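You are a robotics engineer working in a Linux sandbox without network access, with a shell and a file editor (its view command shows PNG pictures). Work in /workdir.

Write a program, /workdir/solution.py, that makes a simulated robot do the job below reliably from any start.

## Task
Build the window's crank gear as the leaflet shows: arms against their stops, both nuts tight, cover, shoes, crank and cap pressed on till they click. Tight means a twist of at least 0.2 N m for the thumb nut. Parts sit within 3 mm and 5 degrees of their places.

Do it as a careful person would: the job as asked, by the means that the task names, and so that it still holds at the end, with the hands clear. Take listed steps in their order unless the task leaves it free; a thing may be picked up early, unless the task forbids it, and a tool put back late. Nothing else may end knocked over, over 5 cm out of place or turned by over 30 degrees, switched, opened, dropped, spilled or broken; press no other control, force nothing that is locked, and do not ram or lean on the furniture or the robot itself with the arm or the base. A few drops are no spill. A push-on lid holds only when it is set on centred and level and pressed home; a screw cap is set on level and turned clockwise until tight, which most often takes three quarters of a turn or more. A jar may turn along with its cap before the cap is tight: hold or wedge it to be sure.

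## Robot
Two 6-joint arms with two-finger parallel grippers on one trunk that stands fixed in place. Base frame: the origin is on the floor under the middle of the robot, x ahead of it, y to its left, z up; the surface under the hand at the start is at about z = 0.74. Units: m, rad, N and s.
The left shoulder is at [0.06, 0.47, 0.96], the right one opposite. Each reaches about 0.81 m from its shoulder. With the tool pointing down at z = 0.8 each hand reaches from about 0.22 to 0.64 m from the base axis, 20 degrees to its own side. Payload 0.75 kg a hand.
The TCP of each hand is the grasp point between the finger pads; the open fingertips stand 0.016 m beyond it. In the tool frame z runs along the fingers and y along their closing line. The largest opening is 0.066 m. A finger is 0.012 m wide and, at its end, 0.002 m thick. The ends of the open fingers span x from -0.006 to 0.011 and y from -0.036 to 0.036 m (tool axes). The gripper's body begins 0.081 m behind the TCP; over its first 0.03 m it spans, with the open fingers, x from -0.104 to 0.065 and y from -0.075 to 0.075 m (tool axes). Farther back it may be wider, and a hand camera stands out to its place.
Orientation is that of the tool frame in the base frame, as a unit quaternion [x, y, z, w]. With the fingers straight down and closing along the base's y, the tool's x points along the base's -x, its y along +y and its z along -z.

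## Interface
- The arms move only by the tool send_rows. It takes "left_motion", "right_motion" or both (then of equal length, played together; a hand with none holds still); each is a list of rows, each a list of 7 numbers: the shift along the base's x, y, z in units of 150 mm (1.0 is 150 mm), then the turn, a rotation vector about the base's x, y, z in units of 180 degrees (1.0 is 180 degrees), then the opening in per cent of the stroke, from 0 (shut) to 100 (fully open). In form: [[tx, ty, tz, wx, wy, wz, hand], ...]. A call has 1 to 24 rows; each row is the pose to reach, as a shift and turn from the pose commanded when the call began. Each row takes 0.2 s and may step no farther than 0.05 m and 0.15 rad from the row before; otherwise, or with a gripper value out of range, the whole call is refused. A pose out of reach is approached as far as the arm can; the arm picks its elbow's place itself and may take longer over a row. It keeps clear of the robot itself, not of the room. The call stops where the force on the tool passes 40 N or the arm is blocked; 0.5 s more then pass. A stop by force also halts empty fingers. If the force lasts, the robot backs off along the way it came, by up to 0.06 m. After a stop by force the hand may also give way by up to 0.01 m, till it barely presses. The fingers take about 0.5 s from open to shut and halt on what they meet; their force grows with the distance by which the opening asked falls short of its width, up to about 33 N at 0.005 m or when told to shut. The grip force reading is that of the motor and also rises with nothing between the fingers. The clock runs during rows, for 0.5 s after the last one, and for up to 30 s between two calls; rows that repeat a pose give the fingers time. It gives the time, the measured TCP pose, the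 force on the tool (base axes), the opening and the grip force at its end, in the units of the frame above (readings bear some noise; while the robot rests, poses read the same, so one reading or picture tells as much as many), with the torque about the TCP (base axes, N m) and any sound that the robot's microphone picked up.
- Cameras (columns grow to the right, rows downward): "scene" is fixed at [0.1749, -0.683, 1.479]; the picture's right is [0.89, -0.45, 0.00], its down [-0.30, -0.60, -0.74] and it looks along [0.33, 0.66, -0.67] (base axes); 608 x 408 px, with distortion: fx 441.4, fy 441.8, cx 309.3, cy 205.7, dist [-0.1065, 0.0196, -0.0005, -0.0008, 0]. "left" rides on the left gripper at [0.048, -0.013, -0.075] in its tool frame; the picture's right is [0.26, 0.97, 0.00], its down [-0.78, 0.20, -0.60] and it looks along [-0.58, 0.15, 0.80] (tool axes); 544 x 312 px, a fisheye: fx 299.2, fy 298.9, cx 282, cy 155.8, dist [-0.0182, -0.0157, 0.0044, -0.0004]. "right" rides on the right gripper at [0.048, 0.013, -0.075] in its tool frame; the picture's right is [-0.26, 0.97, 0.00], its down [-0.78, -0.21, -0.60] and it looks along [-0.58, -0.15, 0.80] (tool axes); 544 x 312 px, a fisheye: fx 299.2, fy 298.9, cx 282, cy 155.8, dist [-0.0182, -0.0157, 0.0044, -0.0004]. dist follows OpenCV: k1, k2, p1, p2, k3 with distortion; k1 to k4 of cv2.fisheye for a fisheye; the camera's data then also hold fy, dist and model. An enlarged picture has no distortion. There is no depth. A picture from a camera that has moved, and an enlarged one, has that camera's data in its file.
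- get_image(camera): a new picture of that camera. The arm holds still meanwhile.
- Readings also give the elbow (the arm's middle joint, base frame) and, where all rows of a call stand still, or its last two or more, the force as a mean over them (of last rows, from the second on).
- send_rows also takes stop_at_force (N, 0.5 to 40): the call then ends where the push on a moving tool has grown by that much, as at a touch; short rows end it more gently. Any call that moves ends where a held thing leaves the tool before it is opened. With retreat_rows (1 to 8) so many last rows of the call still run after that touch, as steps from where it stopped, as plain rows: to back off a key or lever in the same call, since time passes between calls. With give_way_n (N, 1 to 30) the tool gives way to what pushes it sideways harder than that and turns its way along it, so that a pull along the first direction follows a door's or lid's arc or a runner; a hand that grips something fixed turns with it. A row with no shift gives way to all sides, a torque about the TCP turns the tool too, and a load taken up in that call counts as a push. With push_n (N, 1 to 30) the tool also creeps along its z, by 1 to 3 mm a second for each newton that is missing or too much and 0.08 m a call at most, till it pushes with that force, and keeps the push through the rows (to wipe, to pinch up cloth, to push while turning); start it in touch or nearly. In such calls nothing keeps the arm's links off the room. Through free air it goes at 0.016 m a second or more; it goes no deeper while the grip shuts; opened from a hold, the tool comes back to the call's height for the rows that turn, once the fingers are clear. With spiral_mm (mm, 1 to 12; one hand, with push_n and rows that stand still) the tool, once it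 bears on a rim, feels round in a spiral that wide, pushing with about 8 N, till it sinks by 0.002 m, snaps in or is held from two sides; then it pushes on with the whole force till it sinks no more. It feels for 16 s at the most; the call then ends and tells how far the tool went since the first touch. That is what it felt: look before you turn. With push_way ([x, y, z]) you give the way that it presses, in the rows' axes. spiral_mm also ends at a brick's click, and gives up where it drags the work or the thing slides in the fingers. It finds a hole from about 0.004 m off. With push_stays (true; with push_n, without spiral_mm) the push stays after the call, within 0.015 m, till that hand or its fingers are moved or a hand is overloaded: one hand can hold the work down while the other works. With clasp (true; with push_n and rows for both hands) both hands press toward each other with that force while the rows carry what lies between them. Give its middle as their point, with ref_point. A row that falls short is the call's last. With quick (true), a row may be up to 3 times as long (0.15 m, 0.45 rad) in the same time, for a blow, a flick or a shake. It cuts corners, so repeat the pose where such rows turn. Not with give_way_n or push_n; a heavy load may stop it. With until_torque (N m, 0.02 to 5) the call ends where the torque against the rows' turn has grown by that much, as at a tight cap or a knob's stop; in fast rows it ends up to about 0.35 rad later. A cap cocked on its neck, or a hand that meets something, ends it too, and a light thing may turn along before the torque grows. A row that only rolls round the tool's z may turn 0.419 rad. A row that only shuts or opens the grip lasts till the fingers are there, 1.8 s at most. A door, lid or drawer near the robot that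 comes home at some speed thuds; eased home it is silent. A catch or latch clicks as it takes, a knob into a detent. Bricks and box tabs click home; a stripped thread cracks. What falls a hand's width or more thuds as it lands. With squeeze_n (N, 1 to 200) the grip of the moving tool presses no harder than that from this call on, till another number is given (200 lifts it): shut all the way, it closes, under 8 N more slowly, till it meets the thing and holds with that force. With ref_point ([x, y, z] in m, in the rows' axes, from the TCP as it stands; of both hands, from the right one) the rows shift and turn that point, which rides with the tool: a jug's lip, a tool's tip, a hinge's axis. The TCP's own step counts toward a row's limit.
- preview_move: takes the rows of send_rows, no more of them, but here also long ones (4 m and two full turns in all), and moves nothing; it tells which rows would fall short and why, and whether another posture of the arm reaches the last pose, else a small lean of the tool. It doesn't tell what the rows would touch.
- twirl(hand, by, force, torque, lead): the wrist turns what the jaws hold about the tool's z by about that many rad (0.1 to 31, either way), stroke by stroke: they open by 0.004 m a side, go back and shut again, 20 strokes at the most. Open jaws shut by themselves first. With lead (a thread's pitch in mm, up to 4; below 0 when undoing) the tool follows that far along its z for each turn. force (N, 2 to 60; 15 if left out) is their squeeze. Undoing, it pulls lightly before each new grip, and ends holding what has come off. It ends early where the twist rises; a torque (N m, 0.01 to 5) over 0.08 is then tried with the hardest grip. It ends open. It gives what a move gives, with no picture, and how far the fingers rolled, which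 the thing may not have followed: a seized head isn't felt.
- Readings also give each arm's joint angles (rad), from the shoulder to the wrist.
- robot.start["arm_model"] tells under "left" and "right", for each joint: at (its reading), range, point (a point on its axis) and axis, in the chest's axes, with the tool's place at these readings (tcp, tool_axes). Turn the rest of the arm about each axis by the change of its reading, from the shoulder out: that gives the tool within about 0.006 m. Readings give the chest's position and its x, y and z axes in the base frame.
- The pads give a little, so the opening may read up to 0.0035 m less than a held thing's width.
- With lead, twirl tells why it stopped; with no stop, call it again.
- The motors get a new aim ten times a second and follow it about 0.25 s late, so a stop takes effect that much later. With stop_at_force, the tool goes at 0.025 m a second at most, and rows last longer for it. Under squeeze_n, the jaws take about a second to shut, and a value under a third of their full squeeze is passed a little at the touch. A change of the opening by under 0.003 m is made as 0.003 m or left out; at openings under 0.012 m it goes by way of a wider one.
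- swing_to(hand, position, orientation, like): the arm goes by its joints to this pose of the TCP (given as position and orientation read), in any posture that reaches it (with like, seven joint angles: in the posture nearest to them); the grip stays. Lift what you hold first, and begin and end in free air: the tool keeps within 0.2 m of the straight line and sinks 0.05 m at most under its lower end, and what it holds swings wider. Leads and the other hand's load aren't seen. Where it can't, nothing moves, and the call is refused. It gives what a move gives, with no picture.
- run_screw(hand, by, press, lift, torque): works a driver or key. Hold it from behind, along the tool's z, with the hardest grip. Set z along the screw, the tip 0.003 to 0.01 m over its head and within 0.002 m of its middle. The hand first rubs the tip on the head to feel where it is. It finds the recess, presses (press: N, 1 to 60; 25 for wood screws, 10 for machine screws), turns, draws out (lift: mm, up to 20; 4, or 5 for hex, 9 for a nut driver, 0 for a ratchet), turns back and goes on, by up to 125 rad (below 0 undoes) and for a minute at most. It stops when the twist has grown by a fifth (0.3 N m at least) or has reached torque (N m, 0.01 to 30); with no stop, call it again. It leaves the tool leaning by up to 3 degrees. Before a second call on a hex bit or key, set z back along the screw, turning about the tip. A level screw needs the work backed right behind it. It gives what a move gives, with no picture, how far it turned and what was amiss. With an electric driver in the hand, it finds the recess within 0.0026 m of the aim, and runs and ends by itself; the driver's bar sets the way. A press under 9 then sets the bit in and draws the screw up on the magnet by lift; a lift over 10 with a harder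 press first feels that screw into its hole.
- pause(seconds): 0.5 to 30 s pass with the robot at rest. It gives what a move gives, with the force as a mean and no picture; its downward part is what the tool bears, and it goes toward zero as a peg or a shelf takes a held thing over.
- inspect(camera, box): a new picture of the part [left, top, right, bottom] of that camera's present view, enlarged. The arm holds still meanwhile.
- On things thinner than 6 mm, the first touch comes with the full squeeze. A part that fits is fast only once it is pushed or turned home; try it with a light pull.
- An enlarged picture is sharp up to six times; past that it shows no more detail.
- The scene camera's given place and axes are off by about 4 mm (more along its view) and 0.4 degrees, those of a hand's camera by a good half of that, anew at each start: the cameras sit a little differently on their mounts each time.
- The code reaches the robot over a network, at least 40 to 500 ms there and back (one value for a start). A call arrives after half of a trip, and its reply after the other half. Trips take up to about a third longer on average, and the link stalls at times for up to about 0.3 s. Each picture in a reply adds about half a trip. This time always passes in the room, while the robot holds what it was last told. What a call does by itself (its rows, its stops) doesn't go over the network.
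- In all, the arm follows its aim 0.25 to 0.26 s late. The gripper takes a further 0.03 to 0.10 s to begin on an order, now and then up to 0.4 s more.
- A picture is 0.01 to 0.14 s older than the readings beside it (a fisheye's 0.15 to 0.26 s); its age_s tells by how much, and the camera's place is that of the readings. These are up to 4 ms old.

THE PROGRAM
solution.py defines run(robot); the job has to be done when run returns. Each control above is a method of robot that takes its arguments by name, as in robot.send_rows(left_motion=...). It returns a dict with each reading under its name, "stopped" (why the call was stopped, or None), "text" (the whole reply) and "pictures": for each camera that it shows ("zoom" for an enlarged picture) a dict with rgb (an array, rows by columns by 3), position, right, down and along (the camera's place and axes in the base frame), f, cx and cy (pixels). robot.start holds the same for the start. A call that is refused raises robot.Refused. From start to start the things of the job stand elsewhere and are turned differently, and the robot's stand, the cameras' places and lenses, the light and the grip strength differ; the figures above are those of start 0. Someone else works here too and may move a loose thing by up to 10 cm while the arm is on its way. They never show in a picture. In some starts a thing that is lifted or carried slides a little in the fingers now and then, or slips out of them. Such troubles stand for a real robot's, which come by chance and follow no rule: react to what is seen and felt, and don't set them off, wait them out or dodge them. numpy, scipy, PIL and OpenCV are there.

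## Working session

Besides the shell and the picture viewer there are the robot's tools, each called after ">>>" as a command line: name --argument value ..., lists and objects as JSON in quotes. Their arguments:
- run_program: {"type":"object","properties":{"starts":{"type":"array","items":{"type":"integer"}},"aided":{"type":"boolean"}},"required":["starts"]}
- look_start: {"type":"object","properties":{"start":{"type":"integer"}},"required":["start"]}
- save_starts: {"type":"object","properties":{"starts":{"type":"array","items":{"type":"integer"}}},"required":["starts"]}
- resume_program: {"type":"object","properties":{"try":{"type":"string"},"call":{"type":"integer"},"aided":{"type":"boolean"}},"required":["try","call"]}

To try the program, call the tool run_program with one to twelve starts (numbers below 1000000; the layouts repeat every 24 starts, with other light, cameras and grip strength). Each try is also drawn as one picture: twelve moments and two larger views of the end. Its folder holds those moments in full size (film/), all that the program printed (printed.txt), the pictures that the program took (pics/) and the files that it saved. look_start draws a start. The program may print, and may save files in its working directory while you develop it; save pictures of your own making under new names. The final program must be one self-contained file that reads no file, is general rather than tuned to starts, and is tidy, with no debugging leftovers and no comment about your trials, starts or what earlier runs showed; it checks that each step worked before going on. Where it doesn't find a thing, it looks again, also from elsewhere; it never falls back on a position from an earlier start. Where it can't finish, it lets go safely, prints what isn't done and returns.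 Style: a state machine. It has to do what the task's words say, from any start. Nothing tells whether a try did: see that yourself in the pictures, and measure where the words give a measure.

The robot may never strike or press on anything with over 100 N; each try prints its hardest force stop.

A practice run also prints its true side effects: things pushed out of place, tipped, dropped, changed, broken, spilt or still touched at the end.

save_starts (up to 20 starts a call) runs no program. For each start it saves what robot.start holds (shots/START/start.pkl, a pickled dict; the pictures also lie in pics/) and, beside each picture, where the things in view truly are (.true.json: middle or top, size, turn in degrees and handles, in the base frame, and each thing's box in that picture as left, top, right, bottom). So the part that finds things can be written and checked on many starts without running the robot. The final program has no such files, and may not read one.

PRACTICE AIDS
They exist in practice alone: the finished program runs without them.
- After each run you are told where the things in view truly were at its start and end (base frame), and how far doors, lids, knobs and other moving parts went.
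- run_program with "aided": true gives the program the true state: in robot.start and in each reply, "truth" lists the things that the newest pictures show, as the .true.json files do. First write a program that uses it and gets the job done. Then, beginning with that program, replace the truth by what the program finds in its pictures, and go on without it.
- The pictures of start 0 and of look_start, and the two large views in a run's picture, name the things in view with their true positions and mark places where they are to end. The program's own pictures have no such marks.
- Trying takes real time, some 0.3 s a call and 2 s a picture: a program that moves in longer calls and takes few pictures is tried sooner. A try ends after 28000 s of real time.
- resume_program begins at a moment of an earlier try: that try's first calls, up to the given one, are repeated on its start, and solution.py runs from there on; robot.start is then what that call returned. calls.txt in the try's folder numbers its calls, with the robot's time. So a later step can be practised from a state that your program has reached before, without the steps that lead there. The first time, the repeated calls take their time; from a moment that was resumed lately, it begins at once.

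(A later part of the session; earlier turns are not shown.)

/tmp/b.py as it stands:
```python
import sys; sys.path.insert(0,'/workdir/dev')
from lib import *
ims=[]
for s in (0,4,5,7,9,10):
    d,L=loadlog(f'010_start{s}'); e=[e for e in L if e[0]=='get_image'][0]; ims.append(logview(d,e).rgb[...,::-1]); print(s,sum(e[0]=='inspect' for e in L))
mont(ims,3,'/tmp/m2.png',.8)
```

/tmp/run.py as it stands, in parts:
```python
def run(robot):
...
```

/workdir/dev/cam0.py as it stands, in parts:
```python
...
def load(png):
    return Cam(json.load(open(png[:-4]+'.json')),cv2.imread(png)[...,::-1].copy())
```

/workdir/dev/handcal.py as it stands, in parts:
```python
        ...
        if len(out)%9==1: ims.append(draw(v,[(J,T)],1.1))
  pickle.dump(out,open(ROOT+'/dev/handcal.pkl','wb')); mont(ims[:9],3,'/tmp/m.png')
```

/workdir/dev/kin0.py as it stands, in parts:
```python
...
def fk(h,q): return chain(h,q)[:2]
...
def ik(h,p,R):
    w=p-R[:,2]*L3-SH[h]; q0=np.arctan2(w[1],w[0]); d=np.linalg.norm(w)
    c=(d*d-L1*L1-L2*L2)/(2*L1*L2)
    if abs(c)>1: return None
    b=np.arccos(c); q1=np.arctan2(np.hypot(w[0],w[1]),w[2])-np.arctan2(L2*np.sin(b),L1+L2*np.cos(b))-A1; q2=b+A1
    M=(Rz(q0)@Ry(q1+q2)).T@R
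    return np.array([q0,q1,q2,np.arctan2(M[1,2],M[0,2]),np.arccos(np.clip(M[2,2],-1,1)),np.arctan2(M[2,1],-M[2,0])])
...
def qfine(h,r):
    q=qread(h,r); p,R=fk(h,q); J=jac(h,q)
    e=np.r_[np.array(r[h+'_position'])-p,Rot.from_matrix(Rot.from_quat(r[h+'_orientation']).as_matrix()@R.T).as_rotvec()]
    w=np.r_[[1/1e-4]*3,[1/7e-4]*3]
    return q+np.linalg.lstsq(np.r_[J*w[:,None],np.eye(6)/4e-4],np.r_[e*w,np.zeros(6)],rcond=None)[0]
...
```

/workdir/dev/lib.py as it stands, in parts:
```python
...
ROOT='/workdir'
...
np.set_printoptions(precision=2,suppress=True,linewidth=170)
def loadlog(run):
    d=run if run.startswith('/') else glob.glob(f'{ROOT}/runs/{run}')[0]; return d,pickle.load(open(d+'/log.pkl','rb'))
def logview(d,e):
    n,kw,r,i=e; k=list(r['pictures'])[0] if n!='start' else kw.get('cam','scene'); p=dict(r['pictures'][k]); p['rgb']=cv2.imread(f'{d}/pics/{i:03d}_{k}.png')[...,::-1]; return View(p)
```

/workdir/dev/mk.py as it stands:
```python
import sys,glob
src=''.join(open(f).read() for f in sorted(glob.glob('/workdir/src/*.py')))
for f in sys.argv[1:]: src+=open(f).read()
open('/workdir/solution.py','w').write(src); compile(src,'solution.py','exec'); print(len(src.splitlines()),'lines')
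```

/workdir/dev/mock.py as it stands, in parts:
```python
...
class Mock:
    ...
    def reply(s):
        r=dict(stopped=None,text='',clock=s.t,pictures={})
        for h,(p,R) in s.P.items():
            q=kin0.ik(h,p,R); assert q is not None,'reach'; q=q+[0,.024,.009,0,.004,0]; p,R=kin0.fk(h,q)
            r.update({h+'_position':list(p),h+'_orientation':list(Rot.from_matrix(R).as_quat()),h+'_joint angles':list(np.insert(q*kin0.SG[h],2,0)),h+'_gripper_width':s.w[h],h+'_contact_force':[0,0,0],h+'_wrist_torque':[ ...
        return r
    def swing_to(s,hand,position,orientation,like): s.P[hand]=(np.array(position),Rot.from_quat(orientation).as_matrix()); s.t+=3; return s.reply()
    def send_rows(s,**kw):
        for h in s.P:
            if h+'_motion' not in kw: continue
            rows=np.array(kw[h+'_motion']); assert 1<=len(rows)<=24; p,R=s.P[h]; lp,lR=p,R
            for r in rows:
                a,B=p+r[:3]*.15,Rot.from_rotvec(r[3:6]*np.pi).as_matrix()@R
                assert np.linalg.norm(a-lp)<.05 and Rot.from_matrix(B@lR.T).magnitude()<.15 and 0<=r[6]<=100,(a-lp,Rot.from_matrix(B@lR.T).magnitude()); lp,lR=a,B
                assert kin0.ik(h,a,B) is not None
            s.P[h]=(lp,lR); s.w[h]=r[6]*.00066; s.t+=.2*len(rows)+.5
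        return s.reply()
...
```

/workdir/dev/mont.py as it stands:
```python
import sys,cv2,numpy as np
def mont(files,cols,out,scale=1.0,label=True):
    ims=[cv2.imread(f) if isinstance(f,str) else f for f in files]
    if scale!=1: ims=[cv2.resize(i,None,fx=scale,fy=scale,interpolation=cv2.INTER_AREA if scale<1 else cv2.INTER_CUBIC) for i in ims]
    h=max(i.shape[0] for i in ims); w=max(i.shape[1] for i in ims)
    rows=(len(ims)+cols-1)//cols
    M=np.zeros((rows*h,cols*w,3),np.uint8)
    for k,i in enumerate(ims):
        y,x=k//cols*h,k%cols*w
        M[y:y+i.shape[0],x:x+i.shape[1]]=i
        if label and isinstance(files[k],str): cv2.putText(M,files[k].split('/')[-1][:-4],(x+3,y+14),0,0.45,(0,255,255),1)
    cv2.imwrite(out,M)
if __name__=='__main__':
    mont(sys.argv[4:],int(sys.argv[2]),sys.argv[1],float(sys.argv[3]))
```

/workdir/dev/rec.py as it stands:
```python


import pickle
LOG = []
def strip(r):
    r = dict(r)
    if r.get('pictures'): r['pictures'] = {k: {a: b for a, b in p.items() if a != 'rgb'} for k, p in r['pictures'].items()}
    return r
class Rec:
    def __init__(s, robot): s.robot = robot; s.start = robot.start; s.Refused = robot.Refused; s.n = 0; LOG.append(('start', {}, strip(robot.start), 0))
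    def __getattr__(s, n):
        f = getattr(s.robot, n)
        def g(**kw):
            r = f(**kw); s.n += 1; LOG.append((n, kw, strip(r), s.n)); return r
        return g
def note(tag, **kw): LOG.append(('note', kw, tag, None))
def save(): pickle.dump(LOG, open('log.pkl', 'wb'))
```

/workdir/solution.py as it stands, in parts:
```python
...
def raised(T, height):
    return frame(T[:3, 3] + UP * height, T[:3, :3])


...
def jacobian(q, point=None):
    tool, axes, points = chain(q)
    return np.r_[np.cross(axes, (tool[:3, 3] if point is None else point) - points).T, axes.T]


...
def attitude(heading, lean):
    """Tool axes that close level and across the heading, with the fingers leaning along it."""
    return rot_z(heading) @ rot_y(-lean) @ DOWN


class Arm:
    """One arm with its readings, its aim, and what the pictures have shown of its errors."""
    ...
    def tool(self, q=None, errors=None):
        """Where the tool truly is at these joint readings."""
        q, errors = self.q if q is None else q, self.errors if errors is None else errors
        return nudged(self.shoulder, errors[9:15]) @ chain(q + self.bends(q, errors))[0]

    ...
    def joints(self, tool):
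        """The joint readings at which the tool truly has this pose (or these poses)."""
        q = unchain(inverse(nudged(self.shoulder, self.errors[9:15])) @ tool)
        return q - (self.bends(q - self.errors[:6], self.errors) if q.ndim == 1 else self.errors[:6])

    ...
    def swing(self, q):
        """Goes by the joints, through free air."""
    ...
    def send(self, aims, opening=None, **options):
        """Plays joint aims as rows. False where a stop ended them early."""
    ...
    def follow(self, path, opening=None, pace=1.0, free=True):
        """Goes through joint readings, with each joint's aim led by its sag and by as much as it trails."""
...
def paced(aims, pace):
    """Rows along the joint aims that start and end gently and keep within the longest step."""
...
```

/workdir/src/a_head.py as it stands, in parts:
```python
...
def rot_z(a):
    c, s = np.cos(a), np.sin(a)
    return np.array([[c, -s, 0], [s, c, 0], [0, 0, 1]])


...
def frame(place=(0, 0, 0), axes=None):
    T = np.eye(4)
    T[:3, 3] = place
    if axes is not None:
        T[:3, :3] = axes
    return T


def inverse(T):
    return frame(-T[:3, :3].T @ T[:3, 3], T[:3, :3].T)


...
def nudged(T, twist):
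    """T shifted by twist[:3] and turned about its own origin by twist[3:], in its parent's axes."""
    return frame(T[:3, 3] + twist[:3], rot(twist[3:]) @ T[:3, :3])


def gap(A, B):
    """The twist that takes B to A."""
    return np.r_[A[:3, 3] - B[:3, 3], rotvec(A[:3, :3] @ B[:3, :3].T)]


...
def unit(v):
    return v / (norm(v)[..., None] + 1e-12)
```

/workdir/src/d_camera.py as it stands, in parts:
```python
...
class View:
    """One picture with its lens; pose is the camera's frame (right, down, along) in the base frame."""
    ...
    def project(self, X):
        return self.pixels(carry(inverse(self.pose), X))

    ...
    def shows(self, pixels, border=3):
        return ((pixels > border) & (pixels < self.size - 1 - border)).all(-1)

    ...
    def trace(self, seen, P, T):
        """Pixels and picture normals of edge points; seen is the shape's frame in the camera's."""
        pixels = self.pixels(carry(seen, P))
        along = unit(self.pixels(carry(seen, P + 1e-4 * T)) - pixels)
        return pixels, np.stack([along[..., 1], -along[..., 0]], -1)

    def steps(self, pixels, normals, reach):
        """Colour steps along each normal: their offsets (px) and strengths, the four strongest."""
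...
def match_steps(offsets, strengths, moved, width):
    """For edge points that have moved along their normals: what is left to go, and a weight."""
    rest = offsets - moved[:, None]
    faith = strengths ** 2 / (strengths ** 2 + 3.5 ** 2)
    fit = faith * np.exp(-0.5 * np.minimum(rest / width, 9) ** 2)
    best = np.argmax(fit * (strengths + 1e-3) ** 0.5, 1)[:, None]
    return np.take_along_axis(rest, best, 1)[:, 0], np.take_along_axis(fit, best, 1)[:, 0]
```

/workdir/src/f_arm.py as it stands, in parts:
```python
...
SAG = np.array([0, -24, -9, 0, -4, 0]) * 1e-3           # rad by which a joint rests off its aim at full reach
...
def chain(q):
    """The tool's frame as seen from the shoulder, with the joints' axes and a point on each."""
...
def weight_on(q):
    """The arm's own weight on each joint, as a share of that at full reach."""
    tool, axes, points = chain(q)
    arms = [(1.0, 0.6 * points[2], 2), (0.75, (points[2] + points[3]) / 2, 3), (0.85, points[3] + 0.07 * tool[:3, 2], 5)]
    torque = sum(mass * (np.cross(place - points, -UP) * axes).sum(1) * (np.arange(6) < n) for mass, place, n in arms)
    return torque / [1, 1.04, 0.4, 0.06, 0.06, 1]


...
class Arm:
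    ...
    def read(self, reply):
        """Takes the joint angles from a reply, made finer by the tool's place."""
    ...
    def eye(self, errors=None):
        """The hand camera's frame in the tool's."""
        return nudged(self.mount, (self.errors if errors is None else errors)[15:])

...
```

```bash
cd /workdir/dev && python - <<'E'
s=open('lib.py').read()
s=s[:s.index('def loadlog')]+'''def loadlog(run):
    d=run if run.startswith('/') else glob.glob(f'{ROOT}/runs/{run}')[0]; L=pickle.load(open(d+'/log.pkl','rb'))
    F=sorted((f for f in glob.glob(d+'/pics/*.png') if not os.path.basename(f).startswith('000')),key=lambda f:int(os.path.basename(f).split('_')[0]))
    for e,f in zip([e for e in L if e[0] in('inspect','get_image')],F): e[2]['file']=f
    return d,L
def logview(d,e):
    p=dict(list(e[2]['pictures'].values())[0]); p['rgb']=cv2.imread(e[2]['file'])[...,::-1]; return View(p)
'''
open('lib.py','w').write(s)
E
python /tmp/b.py; python - <<'E'
from lib import *
import re,collections
np.set_printoptions(precision=1)
c=collections.Counter()
for s in range(11):
    d,L=loadlog(f'010_start{s}')
    for e in L:
        if e[0]=='send_rows':
            for l in e[2]['text'].split('\n'):
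                if not re.match(r'(left|right|chest|clock)[_ :]',l): c[re.sub(r'[-\d.]+','#',l)[:150]]+=1
print(c)
d,L=loadlog('010_start0'); N=[e[1] for e in L if e[0]=='note']
for a in N[:18]: print(np.round(a['q'][[1,2,4]],3).tolist(),'lead-sag',(a['aim']-a['q']-SAG*weight_on(a['q']))*1e3, '' if a['goal'] is None else gap(chain(a['q'])[0],chain(a['goal'])[0])*1e3)
E
```

```text
0 13
4 15
5 8
7 12
9 12
10 11
Counter()
[0.885, 0.639, 1.316] lead-sag [ -4.1  22.7 -29.9  -3.1  11.2   5. ] 
[0.907, 0.684, 1.277] lead-sag [ 5.6  9.   2.8 -1.3 -8.   3. ] [ -2.6   2.  -10.8  19.4  18.2  -2.5]
[0.814, 1.074, 0.788] lead-sag [  4.7 -15.2   2.    6.1   1.2  -9.6] 
[0.833, 1.09, 0.766] lead-sag [ -2.2  14.7  -2.8   3.2  -2.3 -10. ] [-0.2  2.5 -1.8  7.1  2.4  0.6]
[1.072, 0.499, 1.122] lead-sag [  4.8  13.  -11.6  -3.6   9.2   3.7] 
[1.079, 0.557, 1.07] lead-sag [  4.2   9.9 -10.9  -2.9   7.9   1.2] [-0.4  1.1 -6.6  5.   4.3  0.7]
[1.006, 0.561, 1.165] lead-sag [  4.8 -10.3 -14.6  -0.9  13.9   7.8] 
[1.01, 0.602, 1.126] lead-sag [ 3.8 15.6 -0.4  0.1  0.1  2.8] [ 0.4 -0.2  2.8 -3.4 -1.8 -3.4]
[0.835, 1.069, 0.643] lead-sag [ -5.4 -22.7  12.8   0.2  -9.3 -10.4] 
[0.85, 1.1, 0.595] lead-sag [-3.9 11.3  7.  -4.  -4.8 -0.4] [-1.   0.5 -3.1 -0.2  5.1  6.6]
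[0.116, 1.926, 1.004] lead-sag [  1.3 -18.6  10.3  -1.1   2.    5.8] 
[0.143, 1.961, 0.948] lead-sag [ 6.8  7.8  5.7 -1.2 -2.7  5.6] [-1.7  0.9 -3.1  6.8  5.6 -1.6]
[0.756, 0.885, 1.401] lead-sag [ -4.5  17.8 -17.9  -3.9   6.9   4.4] 
[0.778, 0.916, 1.355] lead-sag [-3.5 10.2  7.  -3.8 -0.7 -6.4] [-0.4 -0.5 -4.   3.7  2.1 -2.4]
[0.441, 1.439, 1.177] lead-sag [  5.7 -16.1  10.3  -3.3  -7.1   2.8] 
[0.462, 1.469, 1.123] lead-sag [ 3.7  9.3  5.6  0.7 -0.4  0.5] [ 0.4  0.9 -2.7  0.7  0.5 -1. ]
[0.962, 0.527, 1.356] lead-sag [  4.7  15.9 -10.4  -6.4  -6.5   3.7] 
[0.975, 0.616, 1.272] lead-sag [ -2.5  -8.4 -16.   -2.4   9.4   2.1] [ -2.    0.8 -15.8   5.8  20.    2. ]
```

View /tmp/m2.png

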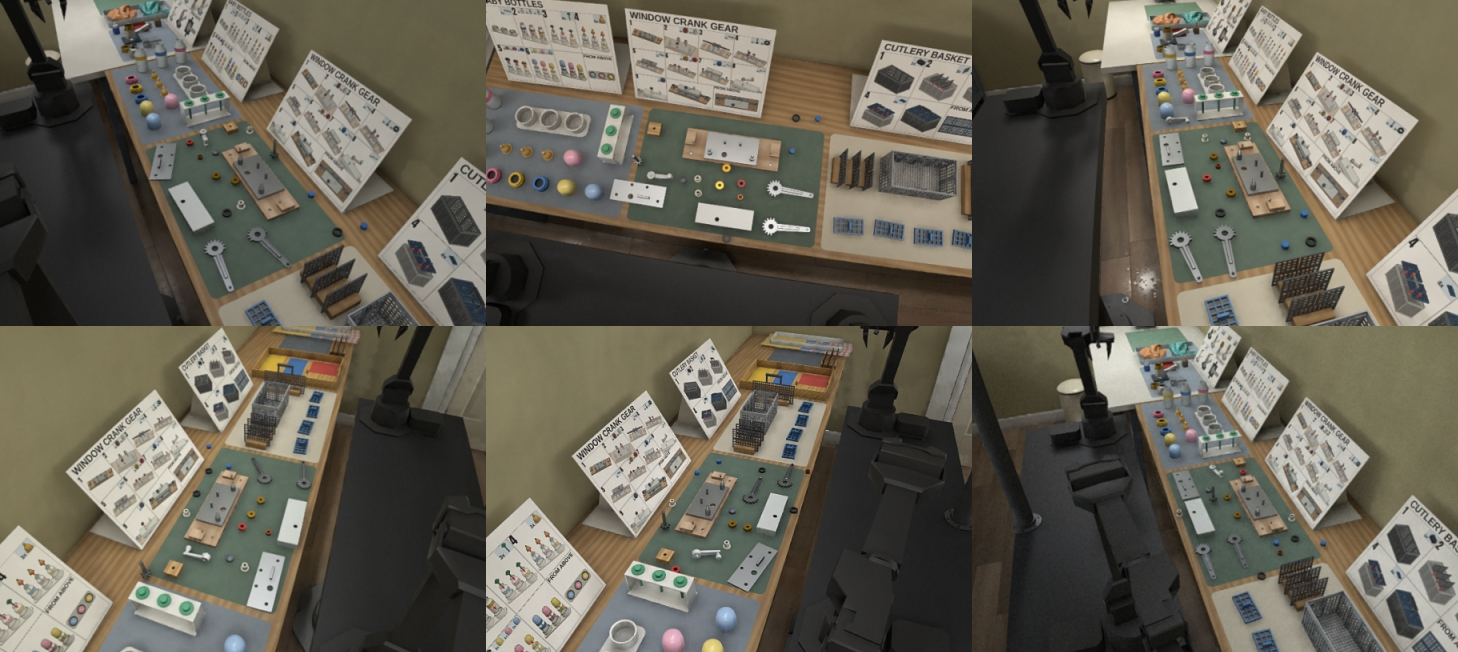

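```bash
cd /workdir/dev && python - <<'E'
from lib import *
import kin0
np.set_printoptions(precision=1)
d,L=loadlog('010_start0'); P={}
for i,e in enumerate(L):
    if e[0]=='swing_to': P[e[1]['hand']]=frame(e[1]['position'],Rotation.from_quat(e[1]['orientation']).as_matrix())
    if e[0]=='send_rows':
        h=list(e[1])[0][:-7]; T0=P[h]; out=[]
        for r in np.array(e[1][h+'_motion']):
            P[h]=nudged(T0,np.r_[r[:3]*.15,r[3:6]*np.pi]); out.append(kin0.ik(h,P[h][:3,3],P[h][:3,:3])[[1,2,4]]*1e3)
        if e[3] in(18,19,20,53,54,55): print(e[3],np.array(out)[-6:].round().tolist(),'->',kin0.qfine(h,e[2])[[1,2,4]]*1e3,e[2]['clock'],len(out))
    if e[0]=='get_image' and e[1]['camera']!='scene' and e[3]<57:
        h=e[1]['camera']; v=logview(d,e); pr=[x for x in L[:i] if x[0]=='send_rows'][-1][2]; T=frame(*kin0.fk(h,kin0.qfine(h,pr))); print('pic',e[3],(inverse(T)@v.pose)[:3,3]*1e3)
E
```

```text
18 [[520.0, 1115.0, 1277.0], [650.0, 932.0, 1294.0], [781.0, 748.0, 1312.0], [859.0, 637.0, 1322.0], [885.0, 600.0, 1326.0], [885.0, 600.0, 1326.0]] -> [ 885.1  639.  1316. ] 19.8 9
19 [[888.0, 630.0, 1304.0], [892.0, 666.0, 1277.0], [893.0, 678.0, 1268.0], [893.0, 678.0, 1268.0]] -> [ 907.3  684.  1276.3] 21.4 4
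20 [[893.0, 678.0, 1268.0], [893.0, 678.0, 1268.0]] -> [ 907.6  684.  1276.1] 22.6 2
pic 21 [ 47.5 -12.8 -74.7]
pic 25 [ 47.7 -13.1 -74.7]
pic 29 [ 47.8 -12.6 -74.7]
pic 33 [ 47.8 -12.4 -74.7]
pic 37 [ 47.6 -13.  -74.5]
pic 41 [ 47.6 -12.9 -74.7]
pic 44 [ 47.3 -12.8 -74.7]
pic 47 [ 47.4 -13.  -75. ]
pic 50 [ 48.3 -13.2 -75.3]
53 [[56.0, 1722.0, 1233.0], [77.0, 1709.0, 1229.0], [98.0, 1697.0, 1225.0], [110.0, 1690.0, 1223.0], [114.0, 1687.0, 1222.0], [114.0, 1687.0, 1222.0]] -> [ 125.7 1696.4 1223.2] 82.8 21
54 [[274.0, 1507.0, 1172.0], [385.0, 1383.0, 1138.0], [498.0, 1255.0, 1103.0], [569.0, 1176.0, 1081.0], [592.0, 1149.0, 1074.0], [592.0, 1149.0, 1074.0]] -> [ 603.4 1161.8 1080. ] 85.0 7
55 [[597.0, 1165.0, 1057.0], [602.0, 1185.0, 1036.0], [604.0, 1191.0, 1029.0], [604.0, 1191.0, 1029.0]] -> [ 613.3 1195.4 1030.7] 86.5 4
```

```bash
cd /workdir && cat > /tmp/run.py <<'E'
def run(robot):
    robot=Rec(robot); rng=np.random.default_rng(1)
    try:
        A={h:Arm(robot,h) for h in('left','right')}
        for a in A.values(): a.swing(a.q)
        A['left'].follow([np.array([1.4,-.3,1.95,0,1.3,0])])
        a=A['right']; SG=np.array([0,-27,-10,0,-6,0])*1e-3
        def post(el,t=.5):
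            for r in np.arange(.75,.5,-.001):
                T=frame(a.shoulder[:3,3]+[r*np.cos(.7),r*np.sin(.7),-.11],attitude(.7,t)); q=a.joints(T)
                if q[2]>el: return T,q
        if robot.start['left_position'][0]==.3264:
            T,q=post(.6); q0=q+[0,-.4,.6,0,0,0]
            for mode in('zero','tiny','small','swing')*2:
                a.send(paced([a.aim,q0],1)); a.send(paced([a.aim,q],1)); note('t',mode=mode,aim=a.aim,q=a.q)
                for i in range(3):
                    if mode=='zero': a.send([a.aim]*3)
                    if mode=='tiny': a.send([a.aim+[1e-5*k,0,0,0,0,0] for k in(1,2,3)])
                    if mode=='small': a.send([a.aim+[5e-4*k,0,0,0,0,0] for k in(1,2,3)])
                    if mode=='swing': a.swing(q-SAG*weight_on(q))
                    note('t',mode=mode,aim=a.aim,q=a.q)
        else:
          for el in(.85,.6):
            T0,q=post(el)
            for trial in range(24):
                T=nudged(T0,np.r_[rng.normal(size=3)*.001,rng.normal(size=3)*.01]); g=a.joints(T); w=weight_on(g); sl=np.array([5,5.7+8.5*w[1],7.5,3,3,3])*1e-3; sag=SG*w
                up=a.joints(nudged(T,np.r_[rng.normal(size=2)*.003-.006,.03,0,0,0])); mid=a.joints(raised(T,.012))
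                a.send(paced([a.aim,up+sag],1)); a.send(paced([a.aim,mid+sag+sl*np.sign(mid-a.q),g+sag+sl*np.clip((g-mid)/.004,-1,1)],.6))
                mode=trial%3; note('s',mode=mode,el=el,it=0,e=gap(a.tool(),T),aim=a.aim,q=a.q)
                for it in range(1,5):
                    e=gap(T,a.tool()); J=jacobian(a.q); lead=a.aim-a.q-sag
                    if mode==0: d=g-a.q; tol=np.array([.5,1,1,4,3,6])*1e-3
                    else: d=np.r_[np.linalg.solve(J[:3,:3],e[:3]),0,0,0]; tol=np.array([.5,.8,1,4,3,6])*1e-3
                    if mode==2:
                        d=np.r_[np.linalg.solve(J[:2,[0,2]],e[:2]),0][[0,2,1,2,2,2]]
                    s=np.sign(d)*(np.abs(d)>tol); new=s*np.maximum(s*lead,.8*sl)
                    aim=np.where(s!=0,a.q+d+sag+new,a.aim); a.send([aim]*3)
                    note('s',mode=mode,el=el,it=it,e=gap(a.tool(),T),aim=a.aim,q=a.q)
    finally: save()
E
python dev/mk.py dev/rec.py /tmp/run.py; cd /tmp && python - <<'E'
import sys; sys.path.insert(0,'/workdir/dev')
from mock import Mock
exec(open('/workdir/solution.py').read())
for k in (0,4):
    LOG.clear(); m=Mock(k); run(m); print(m.t,len(LOG))
E
```

```text
693 lines
76.70000000000005 76
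359.6000000000011 533
```

>>> run_program --starts '[0,4]'

```text
start 0: the program ran to its end; ended at 70 s after 43 calls; force stops 0; side effects: none; picture: runs/011_start0/film.png
truly, at the start (base frame, m): pivot bushing middle [0.626, 0.18, 0.749], turned 168.0 degrees; toothed window arm middle [0.328, -0.254, 0.746], turned -95.0 degrees; spacer ring middle [0.632, -0.302, 0.744], turned -59.0 degrees; pivot bushing middle [0.451, -0.109, 0.749], turned 104.0 degrees; toothed window arm middle [0.455, -0.262, 0.746], turned -77.0 degrees; spacer ring middle [0.406, -0.116, 0.744], turned -100.0 degrees; bronze foot bearing middle [0.423, 0.126, 0.746], turned 40.0 degrees; pinion spindle middle [0.632, 0.024, 0.776], turned -155.0 degrees; gear top plate middle [0.316, 0.164, 0.748], turned -114.0 degrees; spindle collar middle [0.417, 0.205, 0.747], turned -23.0 degrees; track shoe middle [0.644, -0.164, 0.746], turned -63.0 degrees; thumb nut middle [0.434, 0.022, 0.747], turned 13.0 degrees; track shoe middle [0.704, -0.32, 0.746], turned 6.0 degrees; thumb nut middle [0.475, -0.021, 0.747], turned 173.0 degrees; gear cover middle [0.323, -0.061, 0.752], turned -86.0 degrees; spare window crank middle [0.471, 0.209, 0.755], turned -103.0 degrees
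truly, at the end (base frame, m): pivot bushing middle [0.626, 0.18, 0.749], turned 168.0 degrees; toothed window arm middle [0.328, -0.254, 0.746], turned -95.0 degrees; spacer ring middle [0.632, -0.302, 0.744], turned -59.0 degrees; pivot bushing middle [0.451, -0.109, 0.749], turned 104.0 degrees; toothed window arm middle [0.455, -0.262, 0.746], turned -77.0 degrees; spacer ring middle [0.406, -0.116, 0.744], turned -100.0 degrees; bronze foot bearing middle [0.423, 0.126, 0.746], turned 40.0 degrees; pinion spindle middle [0.632, 0.024, 0.776], turned -155.0 degrees; gear top plate middle [0.316, 0.164, 0.748], turned -114.0 degrees; spindle collar middle [0.417, 0.205, 0.747], turned -23.0 degrees; track shoe middle [0.644, -0.164, 0.746], turned -63.0 degrees; thumb nut middle [0.434, 0.022, 0.747], turned 13.0 degrees; track shoe middle [0.704, -0.32, 0.746], turned 6.0 degrees; thumb nut middle [0.475, -0.021, 0.747], turned 173.0 degrees; gear cover middle [0.323, -0.061, 0.752], turned -86.0 degrees; spare window crank middle [0.471, 0.209, 0.755], turned -103.0 degrees

start 4: the program ran to its end; ended at 398 s after 292 calls; force stops 0; side effects: none; picture: runs/011_start4/film.png
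truly, at the start (base frame, m): pivot bushing middle [0.388, -0.007, 0.749], turned -136.0 degrees; toothed window arm middle [0.323, -0.287, 0.746], turned -86.0 degrees; spacer ring middle [0.678, -0.279, 0.744], turned 118.0 degrees; pivot bushing middle [0.433, 0.002, 0.749], turned 16.0 degrees; toothed window arm middle [0.436, -0.286, 0.746], turned -93.0 degrees; spacer ring middle [0.266, -0.114, 0.744], turned -93.0 degrees; bronze foot bearing middle [0.394, -0.137, 0.746], turned 120.0 degrees; pinion spindle middle [0.458, 0.195, 0.776], turned 43.0 degrees; gear top plate middle [0.36, 0.177, 0.748], turned -90.0 degrees; spindle collar middle [0.436, -0.134, 0.747], turned -57.0 degrees; track shoe middle [0.564, -0.278, 0.746], turned -117.0 degrees; thumb nut middle [0.421, -0.069, 0.747], turned 4.0 degrees; track shoe middle [0.686, -0.35, 0.746], turned -63.0 degrees; thumb nut middle [0.478, -0.081, 0.747], turned -46.0 degrees; gear cover middle [0.328, -0.099, 0.752], turned -90.0 degrees; spare window crank middle [0.422, 0.118, 0.755], turned -86.0 degrees
truly, at the end (base frame, m): pivot bushing middle [0.388, -0.007, 0.749], turned -136.0 degrees; toothed window arm middle [0.323, -0.287, 0.746], turned -86.0 degrees; spacer ring middle [0.678, -0.279, 0.744], turned 118.0 degrees; pivot bushing middle [0.433, 0.002, 0.749], turned 16.0 degrees; toothed window arm middle [0.436, -0.286, 0.746], turned -93.0 degrees; spacer ring middle [0.266, -0.114, 0.744], turned -93.0 degrees; bronze foot bearing middle [0.394, -0.137, 0.746], turned 120.0 degrees; pinion spindle middle [0.458, 0.195, 0.776], turned 43.0 degrees; gear top plate middle [0.36, 0.177, 0.748], turned -90.0 degrees; spindle collar middle [0.436, -0.134, 0.747], turned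 -57.0 degrees; track shoe middle [0.564, -0.278, 0.746], turned -117.0 degrees; thumb nut middle [0.421, -0.069, 0.747], turned 4.0 degrees; track shoe middle [0.686, -0.35, 0.746], turned -63.0 degrees; thumb nut middle [0.478, -0.081, 0.747], turned -46.0 degrees; gear cover middle [0.328, -0.099, 0.752], turned -90.0 degrees; spare window crank middle [0.422, 0.118, 0.755], turned -86.0 degrees
```

```bash
cd /workdir/dev; python - <<'E'
from lib import *
np.set_printoptions(precision=1)
d,L=loadlog('011_start0'); N=[e[1] for e in L if e[0]=='note']
for i in range(0,len(N),4): print(N[i]['mode'],*[((n['aim']-n['q'])*1e3)[[1,2,4]] for n in N[i:i+4]])
d,L=loadlog('011_start4'); N=[e[1] for e in L if e[0]=='note']; R=rot_z(-.7)
np.set_printoptions(precision=2)
for el in(.85,.6):
  for m in range(3):
    E=np.array([[R@n['e'][:3]*1e3 for n in N if n['el']==el and n['mode']==m and n['it']==it] for it in range(5)])
    print(el,m,'mean0',E[0].mean(0),'rms',*np.sqrt((E**2).mean(1)))
E
```

```text
zero [ -8.7 -24.7   0.8] [-11.5 -21.1   0.9] [-11.7 -20.8   1.4] [-11.7 -20.6   1.5]
tiny [ -7.8 -28.    2.2] [ -8.4 -26.6   1.8] [ -8.5 -26.3   2.2] [ -9.4 -24.5   1.4]
small [-11.6 -15.1  -5.1] [-11.8 -14.4  -5.3] [-12.4 -13.6  -5.1] [-12.5 -13.8  -1.2]
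swing [ -9.  -24.7  -1. ] [-17.5  -4.4 -10.8] [-18.   -3.1 -11.3] [-18.5  -2.3 -11.2]
zero [-16.6  -5.6 -10.5] [-17.2  -4.  -10.8] [-17.4  -3.7 -10.3] [-18.2  -1.9 -11.2]
tiny [-11.2 -21.8  -0. ] [-11.4 -21.5   0.4] [-11.5 -21.3   0.7] [-12.3 -20.1   0.2]
small [ -9.2 -24.    1.9] [-10.4 -22.1   1.4] [-13.5 -15.4  -3.4] [-16.4  -9.9  -4.9]
swing [-12.4 -19.4  -2.9] [-13.1 -14.8  -4.9] [-13.5 -12.5  -6.5] [-14.  -11.2  -7.1]
0.85 0 mean0 [-0.71 -0.52 -0.9 ] rms [0.9  2.06 1.66] [2.15 1.1  4.19] [0.9  0.71 1.24] [0.88 0.92 2.  ] [1.32 0.37 1.4 ]
0.85 1 mean0 [-1.15  0.39 -1.47] rms [1.47 1.56 2.09] [1.56 0.94 2.69] [1.29 0.53 1.7 ] [0.96 0.63 2.2 ] [0.99 0.64 1.56]
0.85 2 mean0 [-0.5  -0.18  0.25] rms [0.95 1.12 1.04] [1.72 0.77 2.36] [0.95 0.55 1.63] [1.03 0.89 2.67] [1.01 0.45 3.01]
0.6 0 mean0 [-0.95  0.94 -1.42] rms [1.17 1.95 2.51] [2.34 1.36 5.1 ] [1.18 0.52 2.87] [1.14 0.45 2.61] [0.6  0.67 1.32]
0.6 1 mean0 [-1.23 -0.7  -1.98] rms [1.41 1.95 2.59] [2.24 0.97 6.36] [1.14 0.52 4.2 ] [1.58 0.57 4.16] [2.49 0.44 3.81]
0.6 2 mean0 [-0.25  0.87 -0.26] rms [0.84 1.47 2.05] [1.86 1.31 3.7 ] [2.22 0.5  4.93] [0.98 0.7  3.33] [1.53 0.42 5.24]
```

```bash
cd /workdir/dev && python - <<'E'
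from lib import *
np.set_printoptions(precision=0)
d,L=loadlog('011_start4'); N=[e[1] for e in L if e[0]=='note']
N=[n for n in N if n['el']==.85 and n['mode']==0]
f=lambda x:' '.join(f'{v*1e3:5.1f}' for v in x)
for p,n in zip([None]+N,N[:30]):
    print(n['it'],'dc',f(n['aim']-p['aim']) if n['it'] else ' '*35,'|dq',f(n['q']-p['q']) if n['it'] else ' '*35,'|c-q',f(n['aim']-n['q']),'|e',f(rot_z(-.7)@n['e'][:3]))
E
```

```text
0 dc                                     |dq                                     |c-q   2.7 -14.2  -8.6   4.1  -6.2  -1.0 |e  -1.8  -2.4  -3.9
1 dc   4.0 -25.0 -13.5   4.1   0.0   0.0 |dq   0.3  -0.6 -14.9  12.1   4.4  -1.0 |c-q   6.3 -38.6  -7.2  -3.8 -10.5   0.0 |e   1.0  -0.3   1.9
2 dc   2.3  -1.5  12.0  -7.9  -4.8   0.0 |dq   5.1   0.5  11.5 -14.0 -16.7   0.0 |c-q   3.6 -40.5  -6.7   2.2   1.4   0.0 |e   1.2   0.9  -1.3
3 dc -10.3  -2.0 -12.0   6.2  11.9   0.0 |dq  -0.7  -1.2 -10.2   5.8  14.4   0.0 |c-q  -6.0 -41.3  -8.5   2.6  -1.1   0.0 |e   1.2   1.3   2.1
4 dc  -2.0   0.0  12.0   0.0   0.0   0.0 |dq  -2.9  -0.7   8.5   3.0  -0.2   0.0 |c-q  -5.2 -40.6  -4.9  -0.4  -0.8   0.0 |e  -0.7  -0.1  -0.7
0 dc                                     |dq                                     |c-q   5.3 -12.4  -4.4   0.6  -6.7   1.7 |e  -0.7  -3.6  -1.2
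1 dc   5.3   0.0 -13.5   0.0   0.0   0.0 |dq   4.3   4.8  -9.6  -0.2   2.3   0.0 |c-q   6.4 -17.2  -8.3   0.8  -9.0   1.7 |e   0.7  -0.8  -0.9
2 dc   1.0 -24.8  12.0   0.0  -3.2   0.0 |dq  -0.5   0.2   2.2   3.9  -5.9   0.0 |c-q   7.9 -42.2   1.5  -3.1  -6.3   1.7 |e   1.1  -0.5  -1.3
3 dc   1.5  -5.4   5.2   0.0   0.0   0.0 |dq   2.3  -3.1   6.2  -1.9  -0.6   0.0 |c-q   7.0 -44.5   0.5  -1.2  -5.6   1.7 |e   0.1   0.7  -1.6
4 dc -11.9  -2.3 -17.2   0.0   8.6   0.0 |dq   0.2  -4.9   0.9  -2.0   3.4   0.0 |c-q  -5.0 -41.9 -17.6   0.8  -0.4   1.7 |e  -0.2   0.5   1.0
0 dc                                     |dq                                     |c-q   2.4  -6.3 -13.6  -0.9   2.0   4.3 |e  -0.7  -1.5   0.2
1 dc   4.0   5.8 -13.5   0.0   7.8   0.0 |dq   0.2   9.7  -4.5  -3.9   6.7   4.0 |c-q   6.2 -10.2 -22.6   3.0   3.2   0.3 |e  -1.9  -1.9  -5.1
2 dc   2.2 -30.8  -6.9   0.0   0.0   0.0 |dq   1.7  -0.7 -10.9   1.9  10.5   0.0 |c-q   6.6 -40.2 -18.6   1.1  -7.3   0.3 |e  -1.1  -0.5  -1.4
3 dc   0.0  -3.2  18.9   0.0  -9.4   0.0 |dq   0.4  -4.6  12.1   0.1 -20.3   0.0 |c-q   6.2 -38.8 -11.8   1.0   3.7   0.3 |e   0.2  -0.2  -1.2
4 dc   0.0  25.4 -12.0   0.0  11.0   0.0 |dq   0.9  -0.5  -1.4   0.2  16.1   0.0 |c-q   5.3 -13.0 -22.4   0.8  -1.4   0.3 |e  -2.3   0.4  -1.8
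0 dc                                     |dq                                     |c-q   2.9  -8.0  -8.8  -1.3  -1.2   3.2 |e  -0.4  -1.8   0.5
1 dc   4.0   3.9 -13.5   0.0   5.4   0.0 |dq   1.3   8.1  -3.5  -2.2   8.1   4.0 |c-q   5.7 -12.1 -18.7   0.8  -3.9  -0.8 |e  -1.8  -1.2  -4.3
2 dc   1.7 -28.8  -3.1   0.0  -4.8   0.0 |dq   2.6  -2.3  -4.1   0.4  -7.0   0.0 |c-q   4.7 -38.6 -17.7   0.5  -1.8  -0.8 |e   0.7   0.6  -0.5
3 dc  -9.7  -1.8  15.1   0.0   4.8   0.0 |dq  -0.3  -2.7   5.4   4.9   3.7  -4.0 |c-q  -4.7 -37.8  -8.1  -4.5  -0.7   3.2 |e  -1.0   1.1  -1.2
4 dc  -0.7   0.0 -12.0  -4.3   0.0   0.0 |dq   0.1  -0.8  -1.3  -7.0   1.1   2.0 |c-q  -5.4 -37.1 -18.7  -1.8  -1.8   1.2 |e  -0.8   0.1  -0.3
0 dc                                     |dq                                     |c-q  -0.4  -6.6 -16.2   1.3   6.5  -2.9 |e  -0.7   0.0  -0.7
1 dc   0.0   5.4 -14.0   0.0  12.4   0.0 |dq   0.2   9.3  -7.4   2.0  16.5   0.0 |c-q  -0.6 -10.6 -22.8  -0.7   2.4  -2.9 |e  -2.8   0.5  -5.6
2 dc  -4.0 -30.2  -6.6   0.0 -11.8   0.0 |dq  -0.6  -0.7  -7.6  -0.1  -4.4  -3.0 |c-q  -4.0 -40.1 -21.9  -0.6  -5.0   0.1 |e  -0.1   0.1  -1.8
3 dc   0.0  -3.3   0.0   0.0   0.0   0.0 |dq  -0.1  -1.0  -9.3  -0.0   4.4   0.0 |c-q  -3.9 -42.5 -12.6  -0.6  -9.4   0.1 |e   1.5   0.0   2.0
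4 dc   0.0  -2.3  19.2   0.0  -4.1   0.0 |dq  -0.9  -7.2  14.2   2.3  -9.7  -5.0 |c-q  -3.0 -37.6  -7.7  -2.8  -3.8   5.1 |e   0.5  -0.2   2.2
0 dc                                     |dq                                     |c-q  -1.9  -9.4 -12.9  -2.4   2.0  -1.3 |e  -0.9   1.7  -1.6
1 dc  -4.0   2.7 -13.5   0.0   7.8   0.0 |dq  -1.1   2.8  -2.8   1.7   9.3  -6.0 |c-q  -4.7  -9.5 -23.6  -4.1   0.5   4.7 |e  -2.2   1.2  -3.2
2 dc  -0.7   0.0  -7.9  -4.5   0.0   0.0 |dq  -0.8   0.2 -11.0  -3.7   3.0   0.0 |c-q  -4.7  -9.7 -20.6  -5.0  -2.5   4.7 |e  -0.1   0.1   0.6
3 dc   0.0   0.0  19.9   0.0  -7.2   0.0 |dq  -0.5   1.2   7.3  -3.1  -8.4   2.0 |c-q  -4.2 -10.9  -7.9  -1.9  -1.2   2.7 |e  -0.5  -0.7  -2.3
4 dc   8.7 -27.6 -12.0   0.0   4.8   0.0 |dq   0.1  -0.5  -4.9   0.0  10.5   0.0 |c-q   4.4 -38.1 -15.0  -1.9  -6.9   2.7 |e  -1.1  -0.6  -1.0
```

```bash
cd /workdir/dev
cat > fingerfit.py <<'E'
from lib import *
from scipy.optimize import least_squares
import kin0
I=[]
for s in range(11):
    d,L=loadlog(f'010_start{s}')
    for h in('left','right'):
        V=[]
        for i,e in enumerate(L):
            if e[0]=='get_image' and e[1]['camera']==h:
                pr=[x for x in L[:i] if x[0]=='send_rows'][-1][2]; v=logview(d,e); v.w=pr[h+'_gripper_width']; v.m=inverse(frame(*kin0.fk(h,kin0.qfine(h,pr))))@v.pose; V.append(v)
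        I.append(dict(h=h,V=V[:6],x=np.zeros(6)))
M={h:np.mean([v.m for i in I if i['h']==h for v in i['V']],0) for h in('left','right')}
for h in M: u,_,w=np.linalg.svd(M[h][:3,:3]); M[h][:3,:3]=u@w; print(M[h][:3,3]*1e3)
print([v.w for v in I[0]['V']])
p=np.array([-5.5,5.5,-.25,.7,0,1.,0])
def edges(p,w):
    P=[];T=[]
    for s in(1,-1):
        y=lambda z:s*(w*500*p[5]+p[3]+p[4]*(16-z)); x=lambda z:p[0]+p[2]*(16-z)+p[6]*((16-z)/50)**2
        z=np.linspace(14.5,-25,20); P+=[np.c_[x(z),y(z),z]]; T+=[np.tile(unit(np.array([p[2],0,-1])),(20,1))]
        t=np.linspace(.15,.85,6); P+=[np.c_[p[0]+(p[1]-p[0])*t,y(16)+0*t,16+0*t]]; T+=[np.tile([1.,0,0],(6,1))]
    return np.vstack(P)*1e-3,np.vstack(T)
def valid(i,v,P):
    cy=M[i['h']][1,3]; s=np.sign(P[:,1]); return (s*(P[:,1]-cy)>.002)
for width in(10,7,5,3,2,1.3,1,1):
    n=7+6*len(I); H=np.diag(np.r_[np.array([2,1e-2,.2,2,.03,.03,2])**-2.,np.tile(np.repeat([.0025,.004],3)**-2.,len(I))]); b=np.zeros(n); W=[];R=[]
    for k,i in enumerate(I):
        o=7+6*k; b[o:o+6]-=H[o:o+6,o:o+6]@i['x']
        for v in i['V']:
            if v.w<.02: continue
            def px(p,x): v.pose=nudged(M[i['h']],x); return v.project(edges(p,v.w)[0])
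            P,T=edges(p,v.w); u=px(p,i['x']); _,nn=v.trace(inverse(v.pose),P,T); m=valid(i,v,P)&v.shows(u,5)
            J=np.array([((px(p+1e-5*e[:7],i['x']+1e-5*e[7:])-u)*nn).sum(1)/1e-5 for e in np.eye(13)]).T[m]
            r,w=match_steps(*v.steps(u[m],nn[m],2.5*width),np.zeros(m.sum()),width); W+=list(w); R+=list(r[w>.4]); w=w/max(.6*width,1)**2
            idx=np.r_[0:7,o:o+6]; H[np.ix_(idx,idx)]+=J.T@(J*w[:,None]); b[idx]+=J.T@(r*w)
    x=np.linalg.solve(H,b); p=p+x[:7]
    for k,i in enumerate(I): i['x']=i['x']+x[7+6*k:13+6*k]
    print(width,np.mean(W),np.std(R),np.round(p,3).tolist())
for k,i in enumerate(I):
    if k in(0,1,9,14,15): print(k//2,i['h'],i['x']*1e3)
print(np.std([i['x'] for i in I],0)*1e3)
ims=[]
for v in I[0]['V'][:5]+I[5]['V'][:4]:
    i=I[0] if v in I[0]['V'] else I[5]; v.pose=nudged(M[i['h']],i['x']); im=cv2.resize((255*(v.rgb[...,::-1]/255.)**.7).astype(np.uint8),None,fx=2,fy=2)
    for u in v.project(edges(p,v.w)[0]): cv2.circle(im,tuple(int(round(a*2+.5)) for a in u),1,(0,0,255),-1)
    ims.append(cv2.resize(im,None,fx=.5,fy=.5,interpolation=cv2.INTER_AREA))
mont(ims,3,'/tmp/m.png')
E
python fingerfit.py
```

```text
[ 47.82 -12.68 -74.77]
[ 47.7   12.62 -75.27]
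[0.0659, 0.045, 0.0248, 0.0101, 0.0, 0.0659]
10 0.7960998647757356 6.138914555915521 [-2.068, 5.5, -0.267, 0.12, 0.028, 1.004, -1.334]
7 0.8791565020412189 2.9530110214890066 [-1.372, 5.5, -0.291, -0.192, 0.064, 0.999, -1.274]
5 0.9101839585368939 1.4736239198987362 [-1.226, 5.5, -0.333, -0.164, 0.086, 0.996, -0.416]
3 0.9086551570862095 0.8048244828834235 [-1.191, 5.5, -0.357, -0.165, 0.098, 0.995, -0.09]
2 0.9038237819409545 0.4697474467443292 [-1.16, 5.5, -0.363, -0.156, 0.102, 0.995, -0.066]
1.3 0.8881650557934841 0.330706572153365 [-1.127, 5.5, -0.362, -0.124, 0.102, 0.994, -0.136]
1 0.8759917840416045 0.2876836339447329 [-1.102, 5.5, -0.362, -0.106, 0.102, 0.993, -0.091]
1 0.8779505430347033 0.2718107281784599 [-1.089, 5.5, -0.362, -0.102, 0.102, 0.993, -0.087]
0 left [-1.18 -0.14 -1.14  1.89 -0.65  0.22]
0 right [-2.73 -1.68  3.21 -0.95 -0.92 -0.06]
4 right [ 0.73  1.34 -1.24  2.1   0.71  0.42]
7 left [ 1.66  1.64 -2.6  -0.16  1.08  4.49]
7 right [ 1.37 -0.84  0.57 -1.14 -0.54  1.79]
[1.62 1.55 2.14 1.89 0.87 2.2 ]
```

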